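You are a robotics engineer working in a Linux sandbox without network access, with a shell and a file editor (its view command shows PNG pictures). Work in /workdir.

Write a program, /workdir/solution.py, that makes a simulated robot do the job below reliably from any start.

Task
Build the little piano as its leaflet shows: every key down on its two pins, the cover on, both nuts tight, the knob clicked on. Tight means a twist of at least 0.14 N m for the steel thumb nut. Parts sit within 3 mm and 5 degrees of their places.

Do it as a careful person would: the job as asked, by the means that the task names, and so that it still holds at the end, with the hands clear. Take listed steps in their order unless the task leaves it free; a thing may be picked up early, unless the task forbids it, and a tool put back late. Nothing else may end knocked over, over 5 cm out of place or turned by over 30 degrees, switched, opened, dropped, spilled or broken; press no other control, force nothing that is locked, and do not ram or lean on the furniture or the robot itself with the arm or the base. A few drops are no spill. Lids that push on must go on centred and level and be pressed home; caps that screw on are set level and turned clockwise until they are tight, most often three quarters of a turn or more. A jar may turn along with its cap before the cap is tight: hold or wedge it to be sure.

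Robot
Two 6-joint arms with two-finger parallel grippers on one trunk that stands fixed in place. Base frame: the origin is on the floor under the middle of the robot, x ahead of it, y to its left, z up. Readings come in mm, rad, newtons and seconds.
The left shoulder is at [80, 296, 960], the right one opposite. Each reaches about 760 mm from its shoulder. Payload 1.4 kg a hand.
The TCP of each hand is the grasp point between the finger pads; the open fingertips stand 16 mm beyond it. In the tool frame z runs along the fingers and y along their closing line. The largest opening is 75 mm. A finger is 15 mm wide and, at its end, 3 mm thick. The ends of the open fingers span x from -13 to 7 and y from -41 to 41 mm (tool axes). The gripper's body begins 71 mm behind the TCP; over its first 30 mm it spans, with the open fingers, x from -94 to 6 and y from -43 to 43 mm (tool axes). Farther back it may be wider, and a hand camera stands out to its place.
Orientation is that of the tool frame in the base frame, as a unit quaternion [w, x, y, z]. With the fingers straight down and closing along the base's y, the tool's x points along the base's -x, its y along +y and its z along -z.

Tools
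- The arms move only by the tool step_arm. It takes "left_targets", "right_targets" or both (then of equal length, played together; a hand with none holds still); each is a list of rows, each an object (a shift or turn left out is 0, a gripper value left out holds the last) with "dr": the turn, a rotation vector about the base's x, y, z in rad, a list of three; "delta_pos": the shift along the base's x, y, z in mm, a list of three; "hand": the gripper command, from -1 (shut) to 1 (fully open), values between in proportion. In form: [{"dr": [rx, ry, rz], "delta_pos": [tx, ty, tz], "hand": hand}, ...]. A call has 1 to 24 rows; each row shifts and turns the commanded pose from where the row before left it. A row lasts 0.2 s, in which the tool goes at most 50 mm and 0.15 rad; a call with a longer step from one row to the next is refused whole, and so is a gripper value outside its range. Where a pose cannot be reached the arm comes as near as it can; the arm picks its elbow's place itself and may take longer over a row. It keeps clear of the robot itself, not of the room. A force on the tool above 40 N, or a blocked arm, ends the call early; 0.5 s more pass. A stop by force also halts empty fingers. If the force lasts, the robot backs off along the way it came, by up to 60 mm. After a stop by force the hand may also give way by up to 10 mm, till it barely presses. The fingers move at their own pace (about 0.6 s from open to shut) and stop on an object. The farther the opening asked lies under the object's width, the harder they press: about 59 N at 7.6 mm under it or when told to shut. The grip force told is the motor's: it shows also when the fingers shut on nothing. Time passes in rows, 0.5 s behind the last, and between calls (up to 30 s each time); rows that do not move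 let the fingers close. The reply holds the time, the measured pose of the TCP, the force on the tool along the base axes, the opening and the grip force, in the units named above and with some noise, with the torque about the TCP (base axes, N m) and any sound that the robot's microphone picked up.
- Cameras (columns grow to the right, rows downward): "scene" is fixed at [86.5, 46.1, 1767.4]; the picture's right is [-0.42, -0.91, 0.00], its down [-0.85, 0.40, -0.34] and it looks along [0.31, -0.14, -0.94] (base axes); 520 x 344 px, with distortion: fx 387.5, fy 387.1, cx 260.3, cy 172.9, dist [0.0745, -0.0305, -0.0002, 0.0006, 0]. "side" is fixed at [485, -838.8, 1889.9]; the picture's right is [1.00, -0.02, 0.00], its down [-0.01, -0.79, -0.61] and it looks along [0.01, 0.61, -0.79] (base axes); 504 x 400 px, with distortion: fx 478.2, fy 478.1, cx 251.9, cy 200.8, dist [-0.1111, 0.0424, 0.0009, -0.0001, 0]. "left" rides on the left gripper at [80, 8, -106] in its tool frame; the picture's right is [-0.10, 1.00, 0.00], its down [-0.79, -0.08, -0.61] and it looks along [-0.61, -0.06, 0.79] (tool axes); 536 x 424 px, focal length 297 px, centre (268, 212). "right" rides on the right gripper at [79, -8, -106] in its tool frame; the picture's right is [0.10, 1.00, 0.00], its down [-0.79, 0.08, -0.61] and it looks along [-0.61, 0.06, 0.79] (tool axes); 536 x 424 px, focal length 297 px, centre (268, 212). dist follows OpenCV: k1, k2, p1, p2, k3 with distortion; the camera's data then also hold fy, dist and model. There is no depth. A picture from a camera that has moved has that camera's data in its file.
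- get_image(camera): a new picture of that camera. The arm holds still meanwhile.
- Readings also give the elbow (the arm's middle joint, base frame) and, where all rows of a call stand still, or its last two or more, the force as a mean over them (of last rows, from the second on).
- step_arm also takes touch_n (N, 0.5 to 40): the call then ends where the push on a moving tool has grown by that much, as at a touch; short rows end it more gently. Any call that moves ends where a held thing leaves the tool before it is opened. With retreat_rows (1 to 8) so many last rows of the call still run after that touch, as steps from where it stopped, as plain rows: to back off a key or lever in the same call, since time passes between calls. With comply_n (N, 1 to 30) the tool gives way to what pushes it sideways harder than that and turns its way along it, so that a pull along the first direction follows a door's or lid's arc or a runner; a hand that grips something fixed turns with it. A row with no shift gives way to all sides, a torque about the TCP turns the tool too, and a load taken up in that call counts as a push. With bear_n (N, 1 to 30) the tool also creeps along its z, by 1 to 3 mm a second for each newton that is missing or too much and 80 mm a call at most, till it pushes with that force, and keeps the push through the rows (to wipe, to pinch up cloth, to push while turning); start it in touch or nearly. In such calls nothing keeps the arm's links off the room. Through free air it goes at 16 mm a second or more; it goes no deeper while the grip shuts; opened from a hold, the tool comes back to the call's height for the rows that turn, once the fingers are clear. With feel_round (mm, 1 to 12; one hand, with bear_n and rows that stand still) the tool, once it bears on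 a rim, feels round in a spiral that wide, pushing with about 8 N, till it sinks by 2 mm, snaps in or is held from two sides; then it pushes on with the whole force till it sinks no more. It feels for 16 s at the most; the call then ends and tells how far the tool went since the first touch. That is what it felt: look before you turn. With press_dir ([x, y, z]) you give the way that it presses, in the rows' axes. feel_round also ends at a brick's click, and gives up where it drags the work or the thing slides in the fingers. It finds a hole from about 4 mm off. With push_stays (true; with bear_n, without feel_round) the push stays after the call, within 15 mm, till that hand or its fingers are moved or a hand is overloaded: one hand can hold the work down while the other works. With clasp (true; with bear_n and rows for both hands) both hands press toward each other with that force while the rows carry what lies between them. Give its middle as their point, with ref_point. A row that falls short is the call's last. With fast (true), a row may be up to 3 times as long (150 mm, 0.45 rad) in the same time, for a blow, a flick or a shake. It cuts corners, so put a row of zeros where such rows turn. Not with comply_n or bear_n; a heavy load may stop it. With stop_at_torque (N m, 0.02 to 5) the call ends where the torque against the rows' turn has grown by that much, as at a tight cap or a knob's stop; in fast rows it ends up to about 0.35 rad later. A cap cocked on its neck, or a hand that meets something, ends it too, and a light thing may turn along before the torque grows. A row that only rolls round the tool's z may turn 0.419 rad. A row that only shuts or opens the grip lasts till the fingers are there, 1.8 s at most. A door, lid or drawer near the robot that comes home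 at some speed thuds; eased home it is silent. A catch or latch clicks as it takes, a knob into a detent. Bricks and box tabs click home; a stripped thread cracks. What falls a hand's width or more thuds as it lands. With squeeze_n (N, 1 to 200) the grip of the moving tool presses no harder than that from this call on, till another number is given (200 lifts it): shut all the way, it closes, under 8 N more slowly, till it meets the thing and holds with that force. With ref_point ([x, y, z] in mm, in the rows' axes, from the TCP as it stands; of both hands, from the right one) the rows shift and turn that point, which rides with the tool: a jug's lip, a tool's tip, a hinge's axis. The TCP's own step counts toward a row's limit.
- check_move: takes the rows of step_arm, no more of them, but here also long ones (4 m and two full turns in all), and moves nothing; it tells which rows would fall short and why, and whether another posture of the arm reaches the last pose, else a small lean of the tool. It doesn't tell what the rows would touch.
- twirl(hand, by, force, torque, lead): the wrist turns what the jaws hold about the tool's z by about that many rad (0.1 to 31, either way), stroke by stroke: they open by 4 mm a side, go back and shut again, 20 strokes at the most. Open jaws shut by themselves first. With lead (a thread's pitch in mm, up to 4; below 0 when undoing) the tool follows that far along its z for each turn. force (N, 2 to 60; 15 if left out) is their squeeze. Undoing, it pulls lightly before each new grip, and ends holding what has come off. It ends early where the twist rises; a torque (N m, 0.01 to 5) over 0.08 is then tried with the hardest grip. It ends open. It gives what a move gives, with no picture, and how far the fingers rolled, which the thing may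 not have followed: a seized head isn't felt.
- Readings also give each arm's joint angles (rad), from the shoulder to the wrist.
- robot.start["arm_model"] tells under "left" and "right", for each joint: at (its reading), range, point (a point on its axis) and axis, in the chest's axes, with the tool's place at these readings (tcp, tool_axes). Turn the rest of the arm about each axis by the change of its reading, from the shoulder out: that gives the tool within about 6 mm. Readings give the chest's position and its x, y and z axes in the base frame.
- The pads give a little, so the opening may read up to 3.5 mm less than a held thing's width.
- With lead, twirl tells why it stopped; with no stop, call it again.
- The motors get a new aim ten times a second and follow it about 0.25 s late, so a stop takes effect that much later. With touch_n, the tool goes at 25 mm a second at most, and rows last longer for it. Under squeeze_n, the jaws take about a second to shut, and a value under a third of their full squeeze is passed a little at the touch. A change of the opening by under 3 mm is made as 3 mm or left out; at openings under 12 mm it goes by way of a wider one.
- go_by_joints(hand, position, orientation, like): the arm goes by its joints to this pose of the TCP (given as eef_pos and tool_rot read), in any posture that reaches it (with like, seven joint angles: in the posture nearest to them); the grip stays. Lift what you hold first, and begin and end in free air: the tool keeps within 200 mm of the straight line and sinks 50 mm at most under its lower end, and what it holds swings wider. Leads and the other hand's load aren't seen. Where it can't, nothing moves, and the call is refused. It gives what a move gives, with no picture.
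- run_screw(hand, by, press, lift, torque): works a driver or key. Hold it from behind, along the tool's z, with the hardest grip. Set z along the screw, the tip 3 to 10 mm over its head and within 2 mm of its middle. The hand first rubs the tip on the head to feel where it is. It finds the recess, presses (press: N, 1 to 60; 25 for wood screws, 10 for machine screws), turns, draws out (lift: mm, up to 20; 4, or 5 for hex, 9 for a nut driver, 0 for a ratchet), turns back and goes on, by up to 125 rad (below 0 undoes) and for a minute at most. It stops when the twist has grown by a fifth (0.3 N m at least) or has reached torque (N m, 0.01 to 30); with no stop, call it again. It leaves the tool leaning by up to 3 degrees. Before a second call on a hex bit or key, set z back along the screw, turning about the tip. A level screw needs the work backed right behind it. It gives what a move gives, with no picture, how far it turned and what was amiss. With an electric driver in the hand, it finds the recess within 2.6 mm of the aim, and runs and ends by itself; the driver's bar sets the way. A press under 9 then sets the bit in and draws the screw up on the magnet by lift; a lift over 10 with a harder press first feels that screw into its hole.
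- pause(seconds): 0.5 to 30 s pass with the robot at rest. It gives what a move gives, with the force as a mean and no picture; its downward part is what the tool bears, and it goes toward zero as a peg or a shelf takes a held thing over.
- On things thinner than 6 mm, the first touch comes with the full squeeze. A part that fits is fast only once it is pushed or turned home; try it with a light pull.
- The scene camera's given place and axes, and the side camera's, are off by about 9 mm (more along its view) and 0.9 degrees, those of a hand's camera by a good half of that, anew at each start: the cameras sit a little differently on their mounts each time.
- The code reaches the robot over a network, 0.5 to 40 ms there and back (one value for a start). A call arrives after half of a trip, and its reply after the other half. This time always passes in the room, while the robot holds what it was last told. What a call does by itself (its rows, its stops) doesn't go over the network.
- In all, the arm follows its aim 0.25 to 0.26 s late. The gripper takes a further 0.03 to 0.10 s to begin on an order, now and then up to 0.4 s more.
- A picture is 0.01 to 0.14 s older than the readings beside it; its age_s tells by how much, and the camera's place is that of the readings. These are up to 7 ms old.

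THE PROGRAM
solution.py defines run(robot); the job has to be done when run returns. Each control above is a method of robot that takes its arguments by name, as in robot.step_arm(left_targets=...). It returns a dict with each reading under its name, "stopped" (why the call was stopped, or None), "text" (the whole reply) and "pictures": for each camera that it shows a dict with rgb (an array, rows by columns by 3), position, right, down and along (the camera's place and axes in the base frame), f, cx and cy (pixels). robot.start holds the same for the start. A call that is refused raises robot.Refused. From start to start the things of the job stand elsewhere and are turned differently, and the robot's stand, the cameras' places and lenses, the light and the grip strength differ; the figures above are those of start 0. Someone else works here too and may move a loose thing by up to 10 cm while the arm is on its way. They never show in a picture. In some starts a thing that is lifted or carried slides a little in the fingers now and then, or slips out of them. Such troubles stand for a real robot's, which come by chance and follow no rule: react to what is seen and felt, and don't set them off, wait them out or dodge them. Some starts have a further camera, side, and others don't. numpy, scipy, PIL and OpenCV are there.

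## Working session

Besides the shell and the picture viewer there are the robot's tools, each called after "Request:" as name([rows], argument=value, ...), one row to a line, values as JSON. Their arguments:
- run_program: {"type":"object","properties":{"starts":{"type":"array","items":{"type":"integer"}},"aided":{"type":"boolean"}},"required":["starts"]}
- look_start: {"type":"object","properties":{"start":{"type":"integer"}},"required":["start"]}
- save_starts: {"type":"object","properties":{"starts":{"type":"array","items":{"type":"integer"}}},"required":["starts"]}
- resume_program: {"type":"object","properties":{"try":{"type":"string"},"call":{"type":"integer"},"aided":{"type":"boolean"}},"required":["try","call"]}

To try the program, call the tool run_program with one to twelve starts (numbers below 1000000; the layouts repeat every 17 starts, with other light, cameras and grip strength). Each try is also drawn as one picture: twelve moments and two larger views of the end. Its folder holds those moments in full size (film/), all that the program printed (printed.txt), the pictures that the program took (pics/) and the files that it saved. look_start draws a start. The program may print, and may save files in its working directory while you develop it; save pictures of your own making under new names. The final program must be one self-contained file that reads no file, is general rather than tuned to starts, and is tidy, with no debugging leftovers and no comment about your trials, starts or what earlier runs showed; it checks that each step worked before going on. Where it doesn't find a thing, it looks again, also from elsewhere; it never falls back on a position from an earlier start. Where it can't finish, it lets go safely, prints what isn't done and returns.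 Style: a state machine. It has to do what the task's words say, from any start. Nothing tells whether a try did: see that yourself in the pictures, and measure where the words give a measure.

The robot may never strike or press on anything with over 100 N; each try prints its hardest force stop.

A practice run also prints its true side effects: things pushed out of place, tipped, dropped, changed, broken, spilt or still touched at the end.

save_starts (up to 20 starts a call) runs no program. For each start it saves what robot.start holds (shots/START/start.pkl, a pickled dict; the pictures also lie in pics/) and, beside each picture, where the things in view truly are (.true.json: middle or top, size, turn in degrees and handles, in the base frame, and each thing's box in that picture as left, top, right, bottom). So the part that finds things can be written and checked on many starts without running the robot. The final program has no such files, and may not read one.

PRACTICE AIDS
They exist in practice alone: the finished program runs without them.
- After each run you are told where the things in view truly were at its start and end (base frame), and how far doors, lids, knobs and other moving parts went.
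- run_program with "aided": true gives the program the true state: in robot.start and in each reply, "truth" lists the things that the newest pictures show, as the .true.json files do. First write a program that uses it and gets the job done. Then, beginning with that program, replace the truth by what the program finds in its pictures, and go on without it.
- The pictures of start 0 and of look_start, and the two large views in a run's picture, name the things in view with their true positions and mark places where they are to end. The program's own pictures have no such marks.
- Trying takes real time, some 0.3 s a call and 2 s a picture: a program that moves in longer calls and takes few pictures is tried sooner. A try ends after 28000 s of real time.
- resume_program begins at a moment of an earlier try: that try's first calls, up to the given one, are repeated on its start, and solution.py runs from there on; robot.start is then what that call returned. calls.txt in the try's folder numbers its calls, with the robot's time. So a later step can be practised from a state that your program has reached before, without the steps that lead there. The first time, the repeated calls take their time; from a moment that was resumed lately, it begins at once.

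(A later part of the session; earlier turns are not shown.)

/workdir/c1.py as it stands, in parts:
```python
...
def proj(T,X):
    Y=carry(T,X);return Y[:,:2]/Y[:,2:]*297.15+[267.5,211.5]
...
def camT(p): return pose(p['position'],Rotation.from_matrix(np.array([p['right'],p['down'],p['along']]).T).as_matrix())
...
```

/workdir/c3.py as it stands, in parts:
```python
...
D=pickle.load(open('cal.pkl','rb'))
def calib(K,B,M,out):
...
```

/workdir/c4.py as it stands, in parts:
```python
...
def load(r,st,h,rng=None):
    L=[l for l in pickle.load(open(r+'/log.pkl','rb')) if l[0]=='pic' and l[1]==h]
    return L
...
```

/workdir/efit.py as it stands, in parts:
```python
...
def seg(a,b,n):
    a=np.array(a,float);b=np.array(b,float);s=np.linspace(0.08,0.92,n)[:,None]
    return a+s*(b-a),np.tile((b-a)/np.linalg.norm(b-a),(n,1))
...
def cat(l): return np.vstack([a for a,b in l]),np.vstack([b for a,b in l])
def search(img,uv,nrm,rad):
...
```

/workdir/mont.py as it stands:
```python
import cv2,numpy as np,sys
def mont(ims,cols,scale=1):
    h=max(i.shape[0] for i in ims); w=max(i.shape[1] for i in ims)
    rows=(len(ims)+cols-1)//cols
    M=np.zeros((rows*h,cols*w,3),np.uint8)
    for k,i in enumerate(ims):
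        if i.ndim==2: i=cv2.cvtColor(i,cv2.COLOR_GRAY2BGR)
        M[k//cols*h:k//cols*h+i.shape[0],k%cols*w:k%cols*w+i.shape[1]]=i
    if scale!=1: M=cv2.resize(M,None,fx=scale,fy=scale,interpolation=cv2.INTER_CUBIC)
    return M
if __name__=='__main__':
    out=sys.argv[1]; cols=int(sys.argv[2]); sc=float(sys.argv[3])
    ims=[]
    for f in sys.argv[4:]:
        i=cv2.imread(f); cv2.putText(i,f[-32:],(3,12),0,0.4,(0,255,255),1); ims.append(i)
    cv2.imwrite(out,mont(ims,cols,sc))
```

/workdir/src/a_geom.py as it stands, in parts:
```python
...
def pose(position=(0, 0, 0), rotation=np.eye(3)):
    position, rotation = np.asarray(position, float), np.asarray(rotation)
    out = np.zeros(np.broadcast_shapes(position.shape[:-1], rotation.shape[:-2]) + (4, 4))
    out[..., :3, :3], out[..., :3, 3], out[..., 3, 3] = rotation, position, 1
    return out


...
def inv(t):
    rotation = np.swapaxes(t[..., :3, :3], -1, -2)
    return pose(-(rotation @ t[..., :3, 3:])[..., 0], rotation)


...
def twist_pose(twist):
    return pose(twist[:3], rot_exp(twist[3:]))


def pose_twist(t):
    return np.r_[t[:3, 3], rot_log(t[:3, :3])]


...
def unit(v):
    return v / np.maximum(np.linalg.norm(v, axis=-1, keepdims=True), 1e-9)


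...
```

View /workdir/v/a.png

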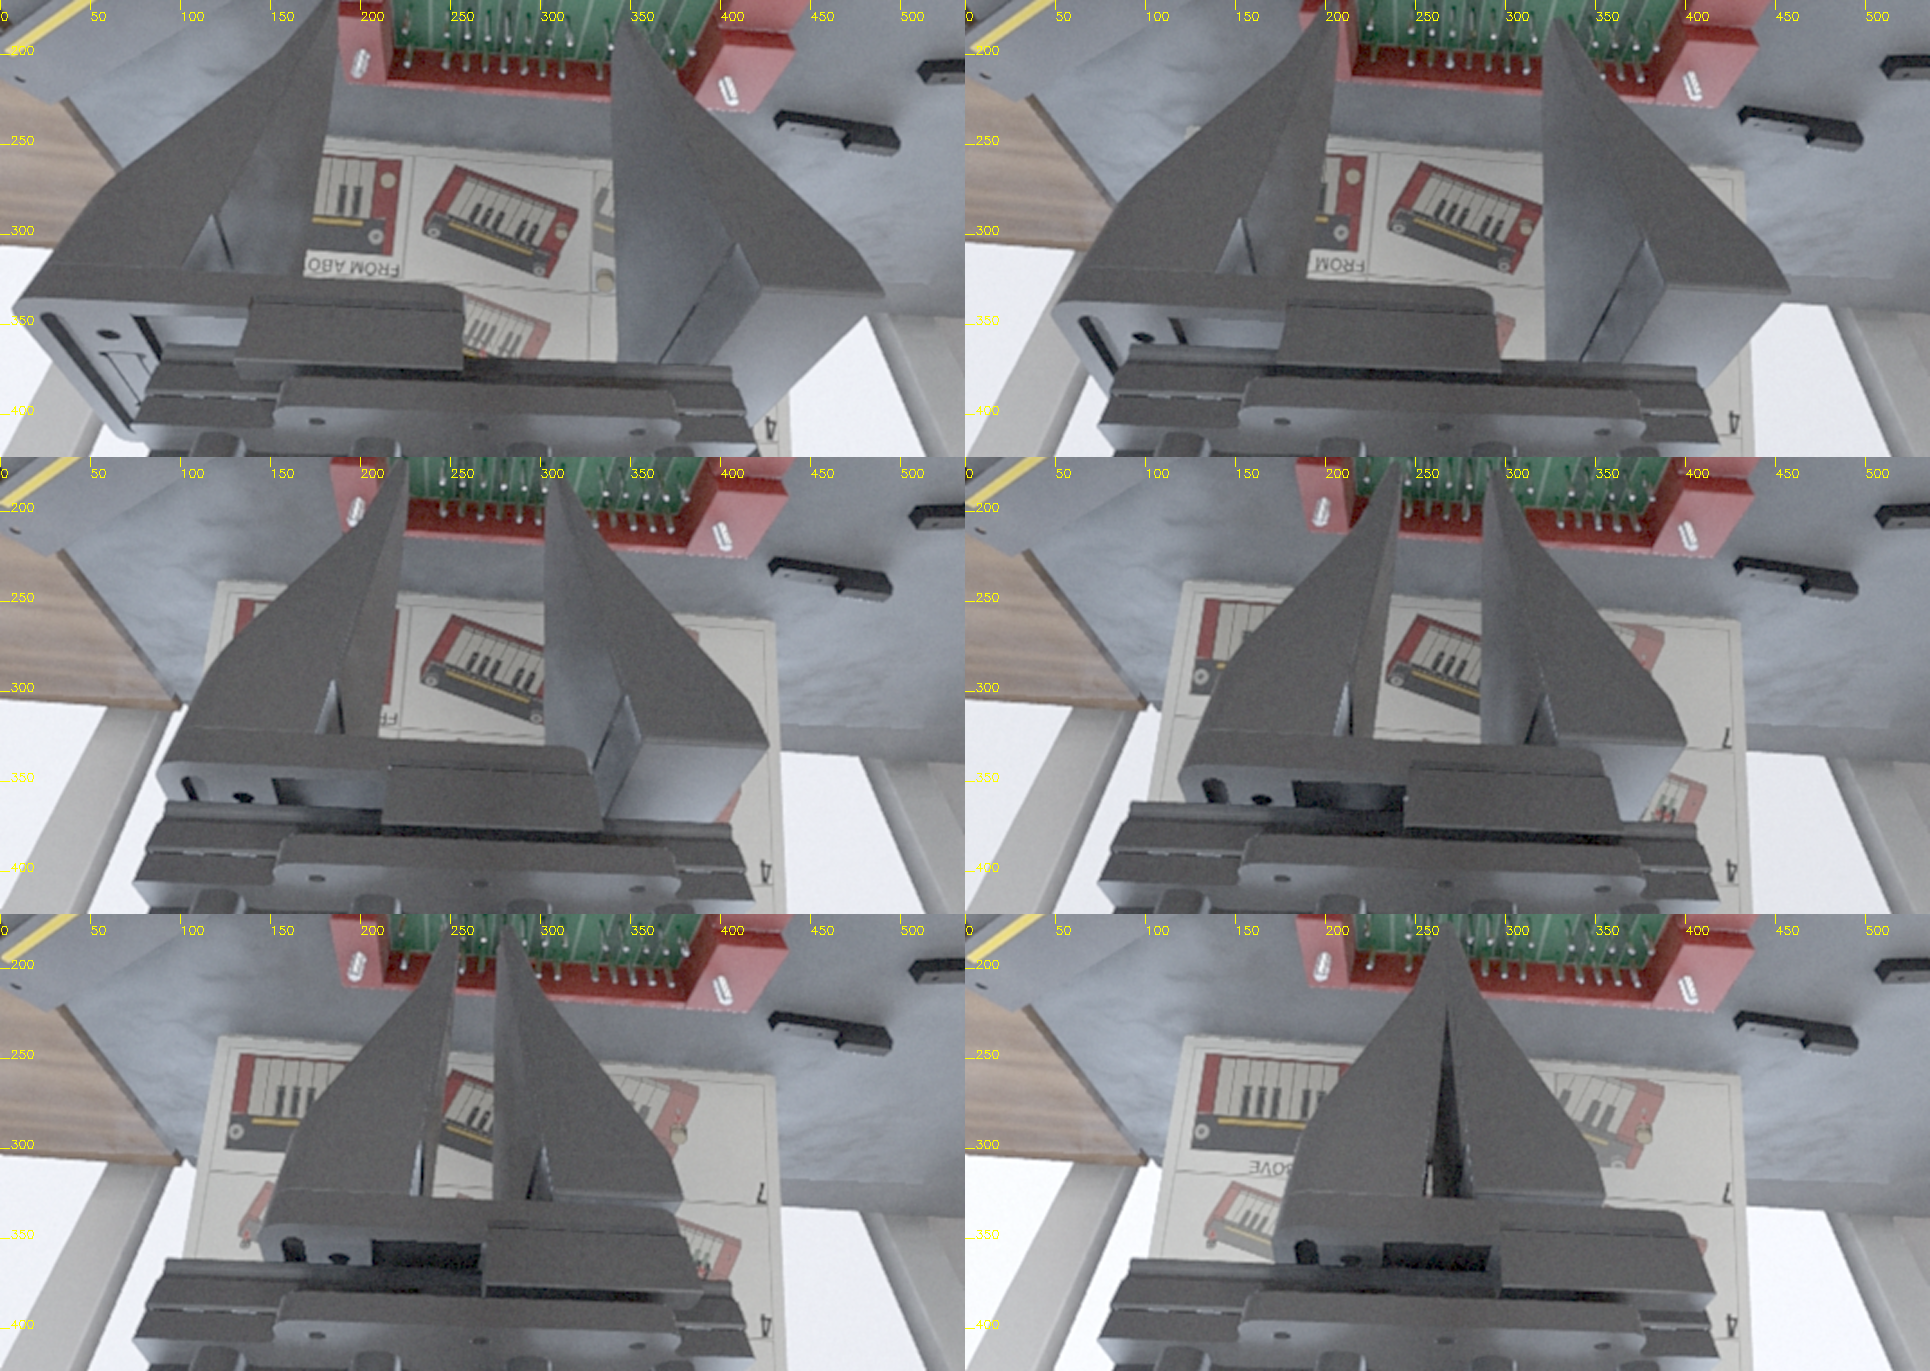

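```bash
cd /workdir && cat > s7.py <<'E'
from c3 import *
out=[];ims=[]
for (r,h),d in D.items():
    f=calib(*d);L=[l for l in pickle.load(open(r+'/log.pkl','rb')) if l[0]=='pic' and l[1]==h]
    M=f(camT(L[0][2]))[1];print(r,h,pose_twist(inv(d[2])@M)*[1,1,1,57.3,57.3,57.3],L[0][3][h+'_width'])
    im=np.mean([l[2]['rgb'] for l in L],0).astype(np.float32);out.append((r,h,M,im,L[0][3][h+'_width']))
    sc=5;Y,Z=np.meshgrid(np.arange(-75,75,1/sc),np.arange(25,-65,-1/sc))
    uv=proj(inv(M),np.c_[np.full(Y.size,6.5),Y.ravel(),Z.ravel()]).astype(np.float32)
    o=cv2.remap(im[...,::-1],uv[:,0].reshape(Y.shape),uv[:,1].reshape(Y.shape),cv2.INTER_CUBIC);o=np.clip(255*(np.clip(o,0,255)/200)**0.6,0,255).astype(np.uint8)
    for y in(-37.5,37.5,-50,50,-60,60): cv2.line(o,(int((y+75)*sc),0),(int((y+75)*sc),900),(0,255,255))
    for z in(16,0,-20,-40): cv2.line(o,(0,(25-z)*sc),(900,(25-z)*sc),(0,255,255))
    ims.append(o)
pickle.dump(out,open('fing.pkl','wb'))
cv2.imwrite('v/a.png',mont(ims[:6],2))
E
python s7.py
```

```text
runs/004_start1 left [ 2.43 -0.85  2.27  0.72 -0.11 -0.15] 75.1
runs/004_start1 right [ 0.32  4.65 -1.93  0.27  0.12  0.1 ] 75.1
runs/004_start11 left [ 1.71 -0.68 -5.77  0.   -0.04 -0.11] 74.9
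runs/004_start11 right [ 3.28  8.6   4.59  0.25 -0.86 -0.77] 74.9
runs/004_start4 left [-1.98 -3.28  6.14  0.54  0.35  0.34] 75.0
runs/004_start4 right [ 1.08  5.95 -5.86  0.21 -0.29 -0.24] 75.0
runs/004_start8 left [ 2.99  1.45  1.91 -0.81 -0.23 -0.31] 75.1
runs/004_start8 right [-4.    1.53 -3.    0.02  0.54  0.55] 75.1
```

View /workdir/v/a.png

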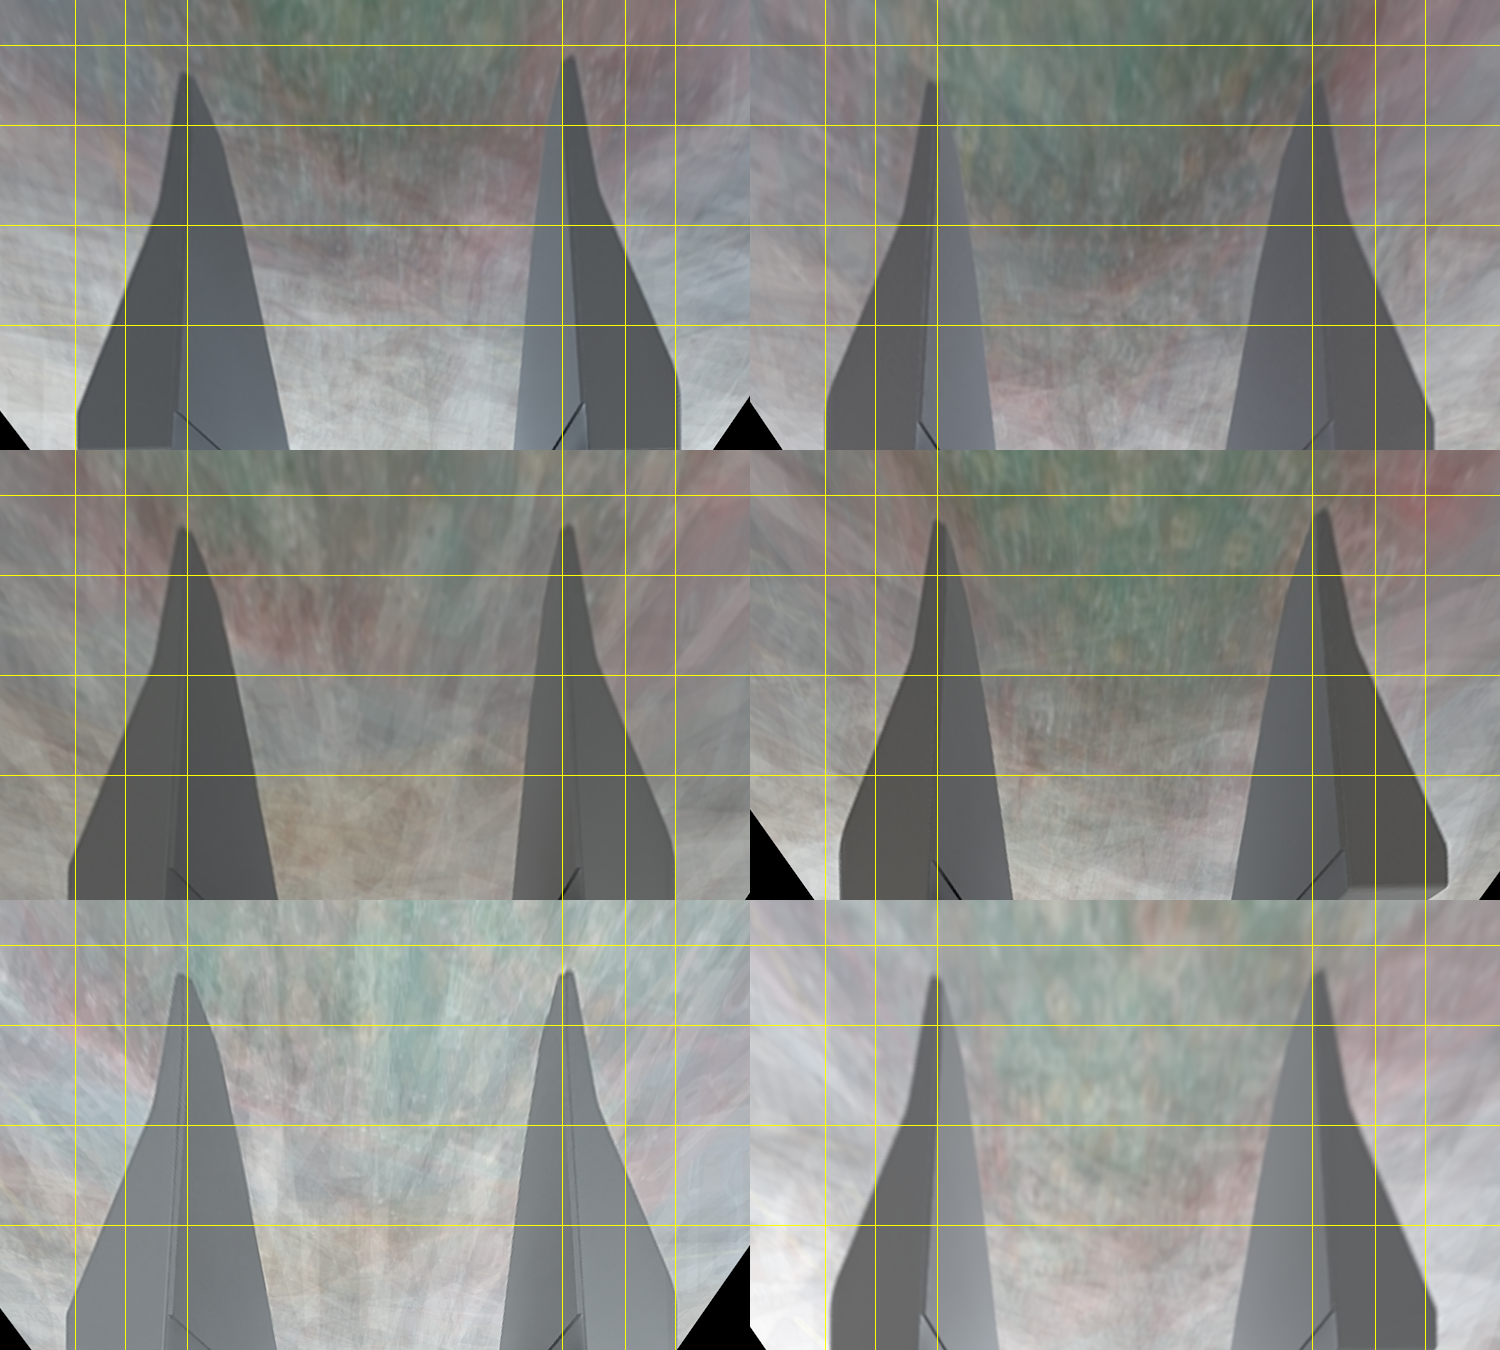

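```bash
cd /workdir && cat > s8.py <<'E'
from c1 import *
import efit
from mont import mont
S=pickle.load(open('fing.pkl','rb'))
L=[l for l in pickle.load(open('runs/005_start1/log.pkl','rb')) if l[0]=='pic']
views=[(k,s[3],75.) for k,s in enumerate(S)]+[(1,l[2]['rgb'].astype(np.float32),w) for l,w in zip(L[-6:-1],(75,56.25,37.5,22.5,11.25))]+[(0,L[2][2]['rgb'].astype(np.float32),0.)]*0
print([l[3]['right_width'] for l in L[-6:]])
views=views[:8]+[(1,l[2]['rgb'].astype(np.float32),l[3]['right_width']) for l in L[-6:-1]]
v0=np.array([[4,2.3,15],[6.5,6,-16],[6.5,23,-55],[4,0,15],[-6,0,15],[-45,0.5,-24]],float)
def model(v,w):
    l=[]
    for s in(1,-1):
        V=(v+[0,w/2,0])*[1,s,1]
        l+=[efit.seg(V[0],V[1],12),efit.seg(V[1],V[2],14),efit.seg(V[3],V[4],6),efit.seg(V[4],V[5],20),efit.seg(V[0]*.7+V[3]*.3,V[3]*.7+V[0]*.3,3)]
    return efit.cat(l)
def unpack(x):
    v=v0+x[:18].reshape(6,3)*np.array([[3,1,3],[3,3,5],[5,5,5],[3,.01,3],[3,.2,1],[.01,1,10]]);v[3,[0,2]]=v[0,[0,2]]
    return v,[S[k][2]@twist_pose(x[18+6*k:24+6*k]*[1.5,1.5,1.5,.007,.007,.007]) for k in range(8)]
x=np.zeros(18+48)
for rad in(9,7,5,3,2,2):
    v,Ms=unpack(x);obs=[]
    for k,im,w in views:
        P,T=model(v,w);uv=proj(inv(Ms[k]),P);tg=unit(proj(inv(Ms[k]),P+.1*T)-uv);n=np.c_[tg[:,1],-tg[:,0]]
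        off,g=efit.search(im,uv,n,rad);ok=(g>6)&(uv[:,1]<315);obs.append((ok,uv+off[:,None]*n,n))
    def res(x):
        v,Ms=unpack(x);r=np.concatenate([((proj(inv(Ms[k]),model(v,w)[0])-e)*n).sum(1)[ok] for (k,im,w),(ok,e,n) in zip(views,obs)]);c=0.15*rad
        return np.r_[np.sign(r)*np.sqrt(np.log1p((r/c)**2)),x]
    s=least_squares(res,x,max_nfev=12);x=s.x;print(rad,np.median(np.abs(s.fun)))
v,Ms=unpack(x);print(v);print(x[18:].reshape(8,6))
ims=[]
for k,im,w in [views[i] for i in(0,3,9,12)]:
    o=cv2.resize((255*(im[...,::-1]/255)**.6).astype(np.uint8),None,fx=2.5,fy=2.5,interpolation=cv2.INTER_CUBIC)
    for u in (proj(inv(Ms[k]),model(v,w)[0])+.5)*2.5-.5: cv2.circle(o,tuple((u*16).astype(int).tolist()),20,(0,255,0),-1,cv2.LINE_AA,4)
    ims.append(o[380:880,150:1150])
cv2.imwrite('v/a.png',mont(ims,2))
E
python s8.py
```

```text
[75.1, 56.0, 38.0, 23.0, 11.0, 0.0]
9 0.17399524309160494
7 0.19229740620400493
5 0.2156930291335739
3 0.2882155622793302
2 0.36850111857544476
2 0.3635064919002414
[[  5.78   2.7   13.35]
 [  5.61   7.58 -13.28]
 [  5.89  24.35 -54.47]
 [  5.78  -0.    13.35]
 [ -7.15  -0.37  11.71]
 [-45.     1.79 -30.39]]
[[ 0.6  -0.27 -0.26 -0.35 -1.02  2.83]
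 [ 0.15 -1.05  1.43  0.28 -0.19  0.31]
 [ 0.31 -0.99  0.8   0.02 -0.31  0.18]
 [-1.89  0.09 -0.46  0.16  1.59  2.56]
 [ 0.25 -0.36  0.63  0.45 -0.2   0.47]
 [-0.01 -0.5   0.44  0.35 -0.41  1.04]
 [ 0.02 -0.24  0.81  0.56  0.17 -0.42]
 [ 1.72  0.17  0.7   0.57 -1.54 -1.68]]
```

View /workdir/v/a.png

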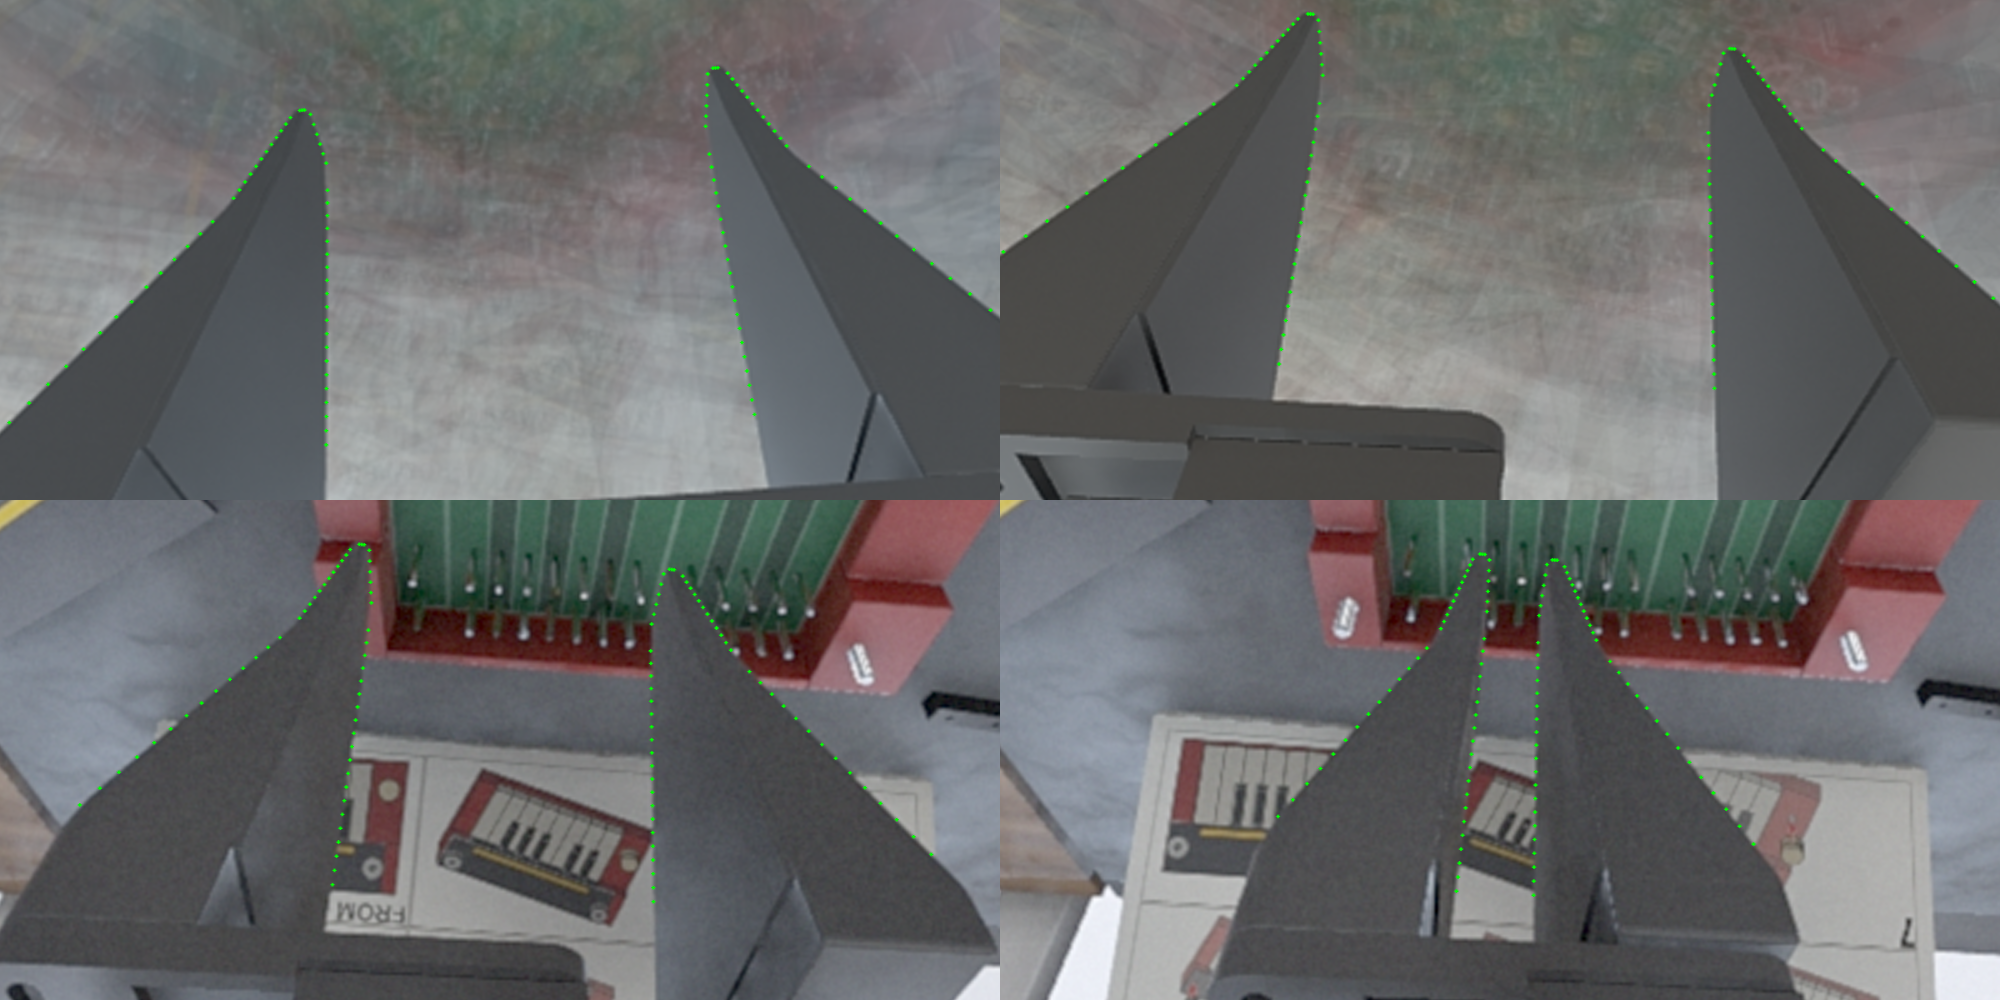

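```bash
cd /workdir && cat > s9.py <<'E'
from c1 import *
from mont import mont
V=pickle.load(open('V16.pkl','rb'));P=pickle.load(open('P16.pkl','rb'))
def ortho(k,z=0,x0=-130,x1=120,y0=-45,y1=115,sc=5):
    X,Y=np.meshgrid(np.arange(x0,x1,1/sc),np.arange(y1,y0,-1/sc))
    uv=proj(inv(pose(P[k][1],P[k][0])),np.c_[X.ravel(),Y.ravel(),np.full(X.size,z)]).astype(np.float32)
    im=cv2.remap(V[k][0][...,::-1],uv[:,0].reshape(X.shape),uv[:,1].reshape(X.shape),cv2.INTER_CUBIC);im=(255*(im/255)**0.8).astype(np.uint8)
    for x in range(x0,x1,10): cv2.line(im,((x-x0)*sc,0),((x-x0)*sc,12),(0,255,255)); cv2.putText(im,str(x),((x-x0)*sc-8,24),0,0.35,(0,255,255))
    for y in range(-40,y1,10): cv2.line(im,(0,(y1-y)*sc),(12,(y1-y)*sc),(0,255,255)); cv2.putText(im,str(y),(14,(y1-y)*sc+4),0,0.35,(0,255,255))
    return im
print({k:P[k][1].round() for k in P if k<17})
cv2.imwrite('v/a.png',mont([ortho(2),cv2.resize(cv2.rotate(V[9][0][...,::-1],cv2.ROTATE_180)[110:424,30:520],None,fx=2.5,fy=2.5,interpolation=cv2.INTER_CUBIC)],1))
E
python s9.py
```

```text
{0: array([-12., -39., 250.]), 6: array([ -7.,   0., 181.]), 8: array([134.,  51., 129.]), 9: array([-16.,  31., 184.]), 10: array([-50.,  66., 139.]), 11: array([-152.,   71.,  129.]), 12: array([-18., -64., 186.]), 13: array([ -20., -126.,  117.]), 14: array([-14., -24., 179.]), 15: array([-12., -17., 184.]), 16: array([-13., -14., 187.])}Traceback (most recent call last):
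  File "/workdir/s9.py", line 12, in <module>
    cv2.imwrite('v/a.png',mont([ortho(2),cv2.resize(cv2.rotate(V[9][0][...,::-1],cv2.ROTATE_180)[110:424,30:520],None,fx=2.5,fy=2.5,interpolation=cv2.INTER_CUBIC)],1))
                                ~~~~~^^^
  File "/workdir/s9.py", line 6, in ortho
    uv=proj(inv(pose(P[k][1],P[k][0])),np.c_[X.ravel(),Y.ravel(),np.full(X.size,z)]).astype(np.float32)
                     ~^^^
KeyError: 2
```

View /workdir/v/a.png

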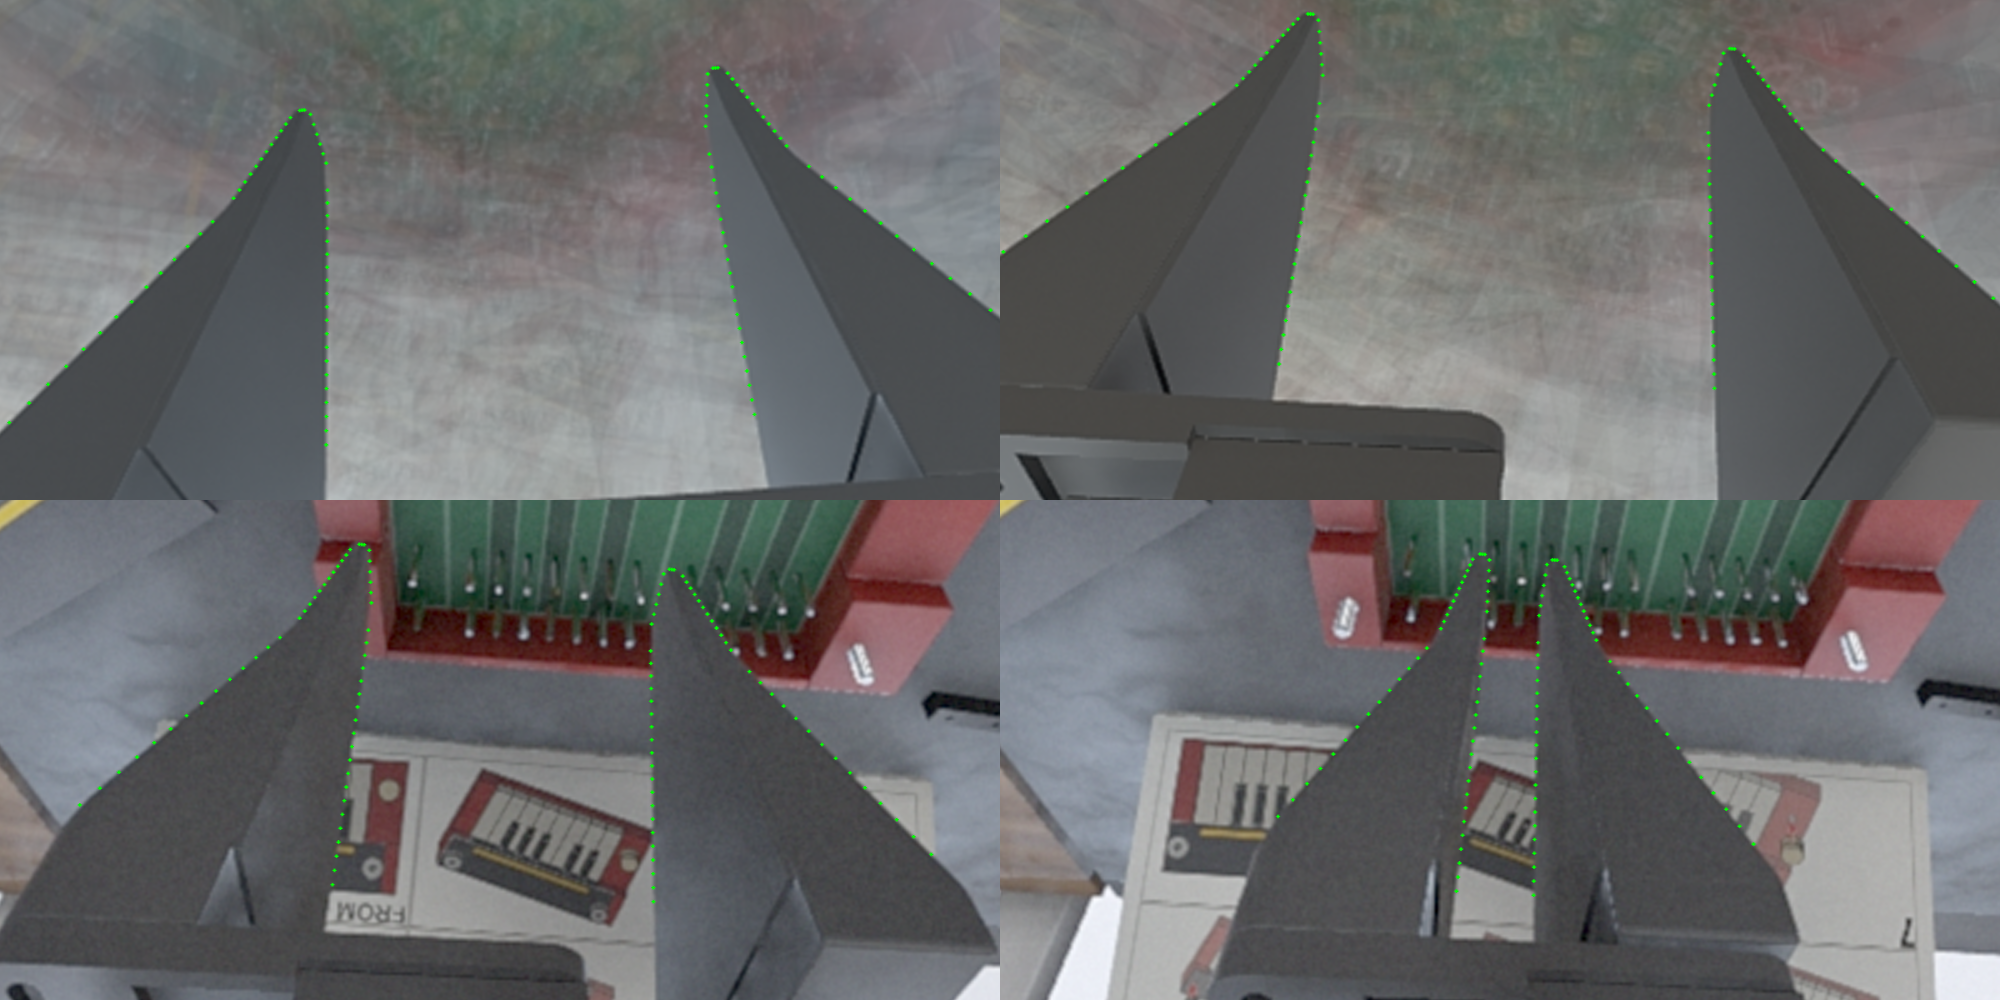

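```bash
cd /workdir && sed -i 's/ortho(2)/ortho(12)/; s/V\[9\]\[0\]/V[11][0]/; s/\[110:424,30:520\]/[130:424,30:520]/' s9.py && python s9.py >/dev/null && echo ok
```

```text
ok
```

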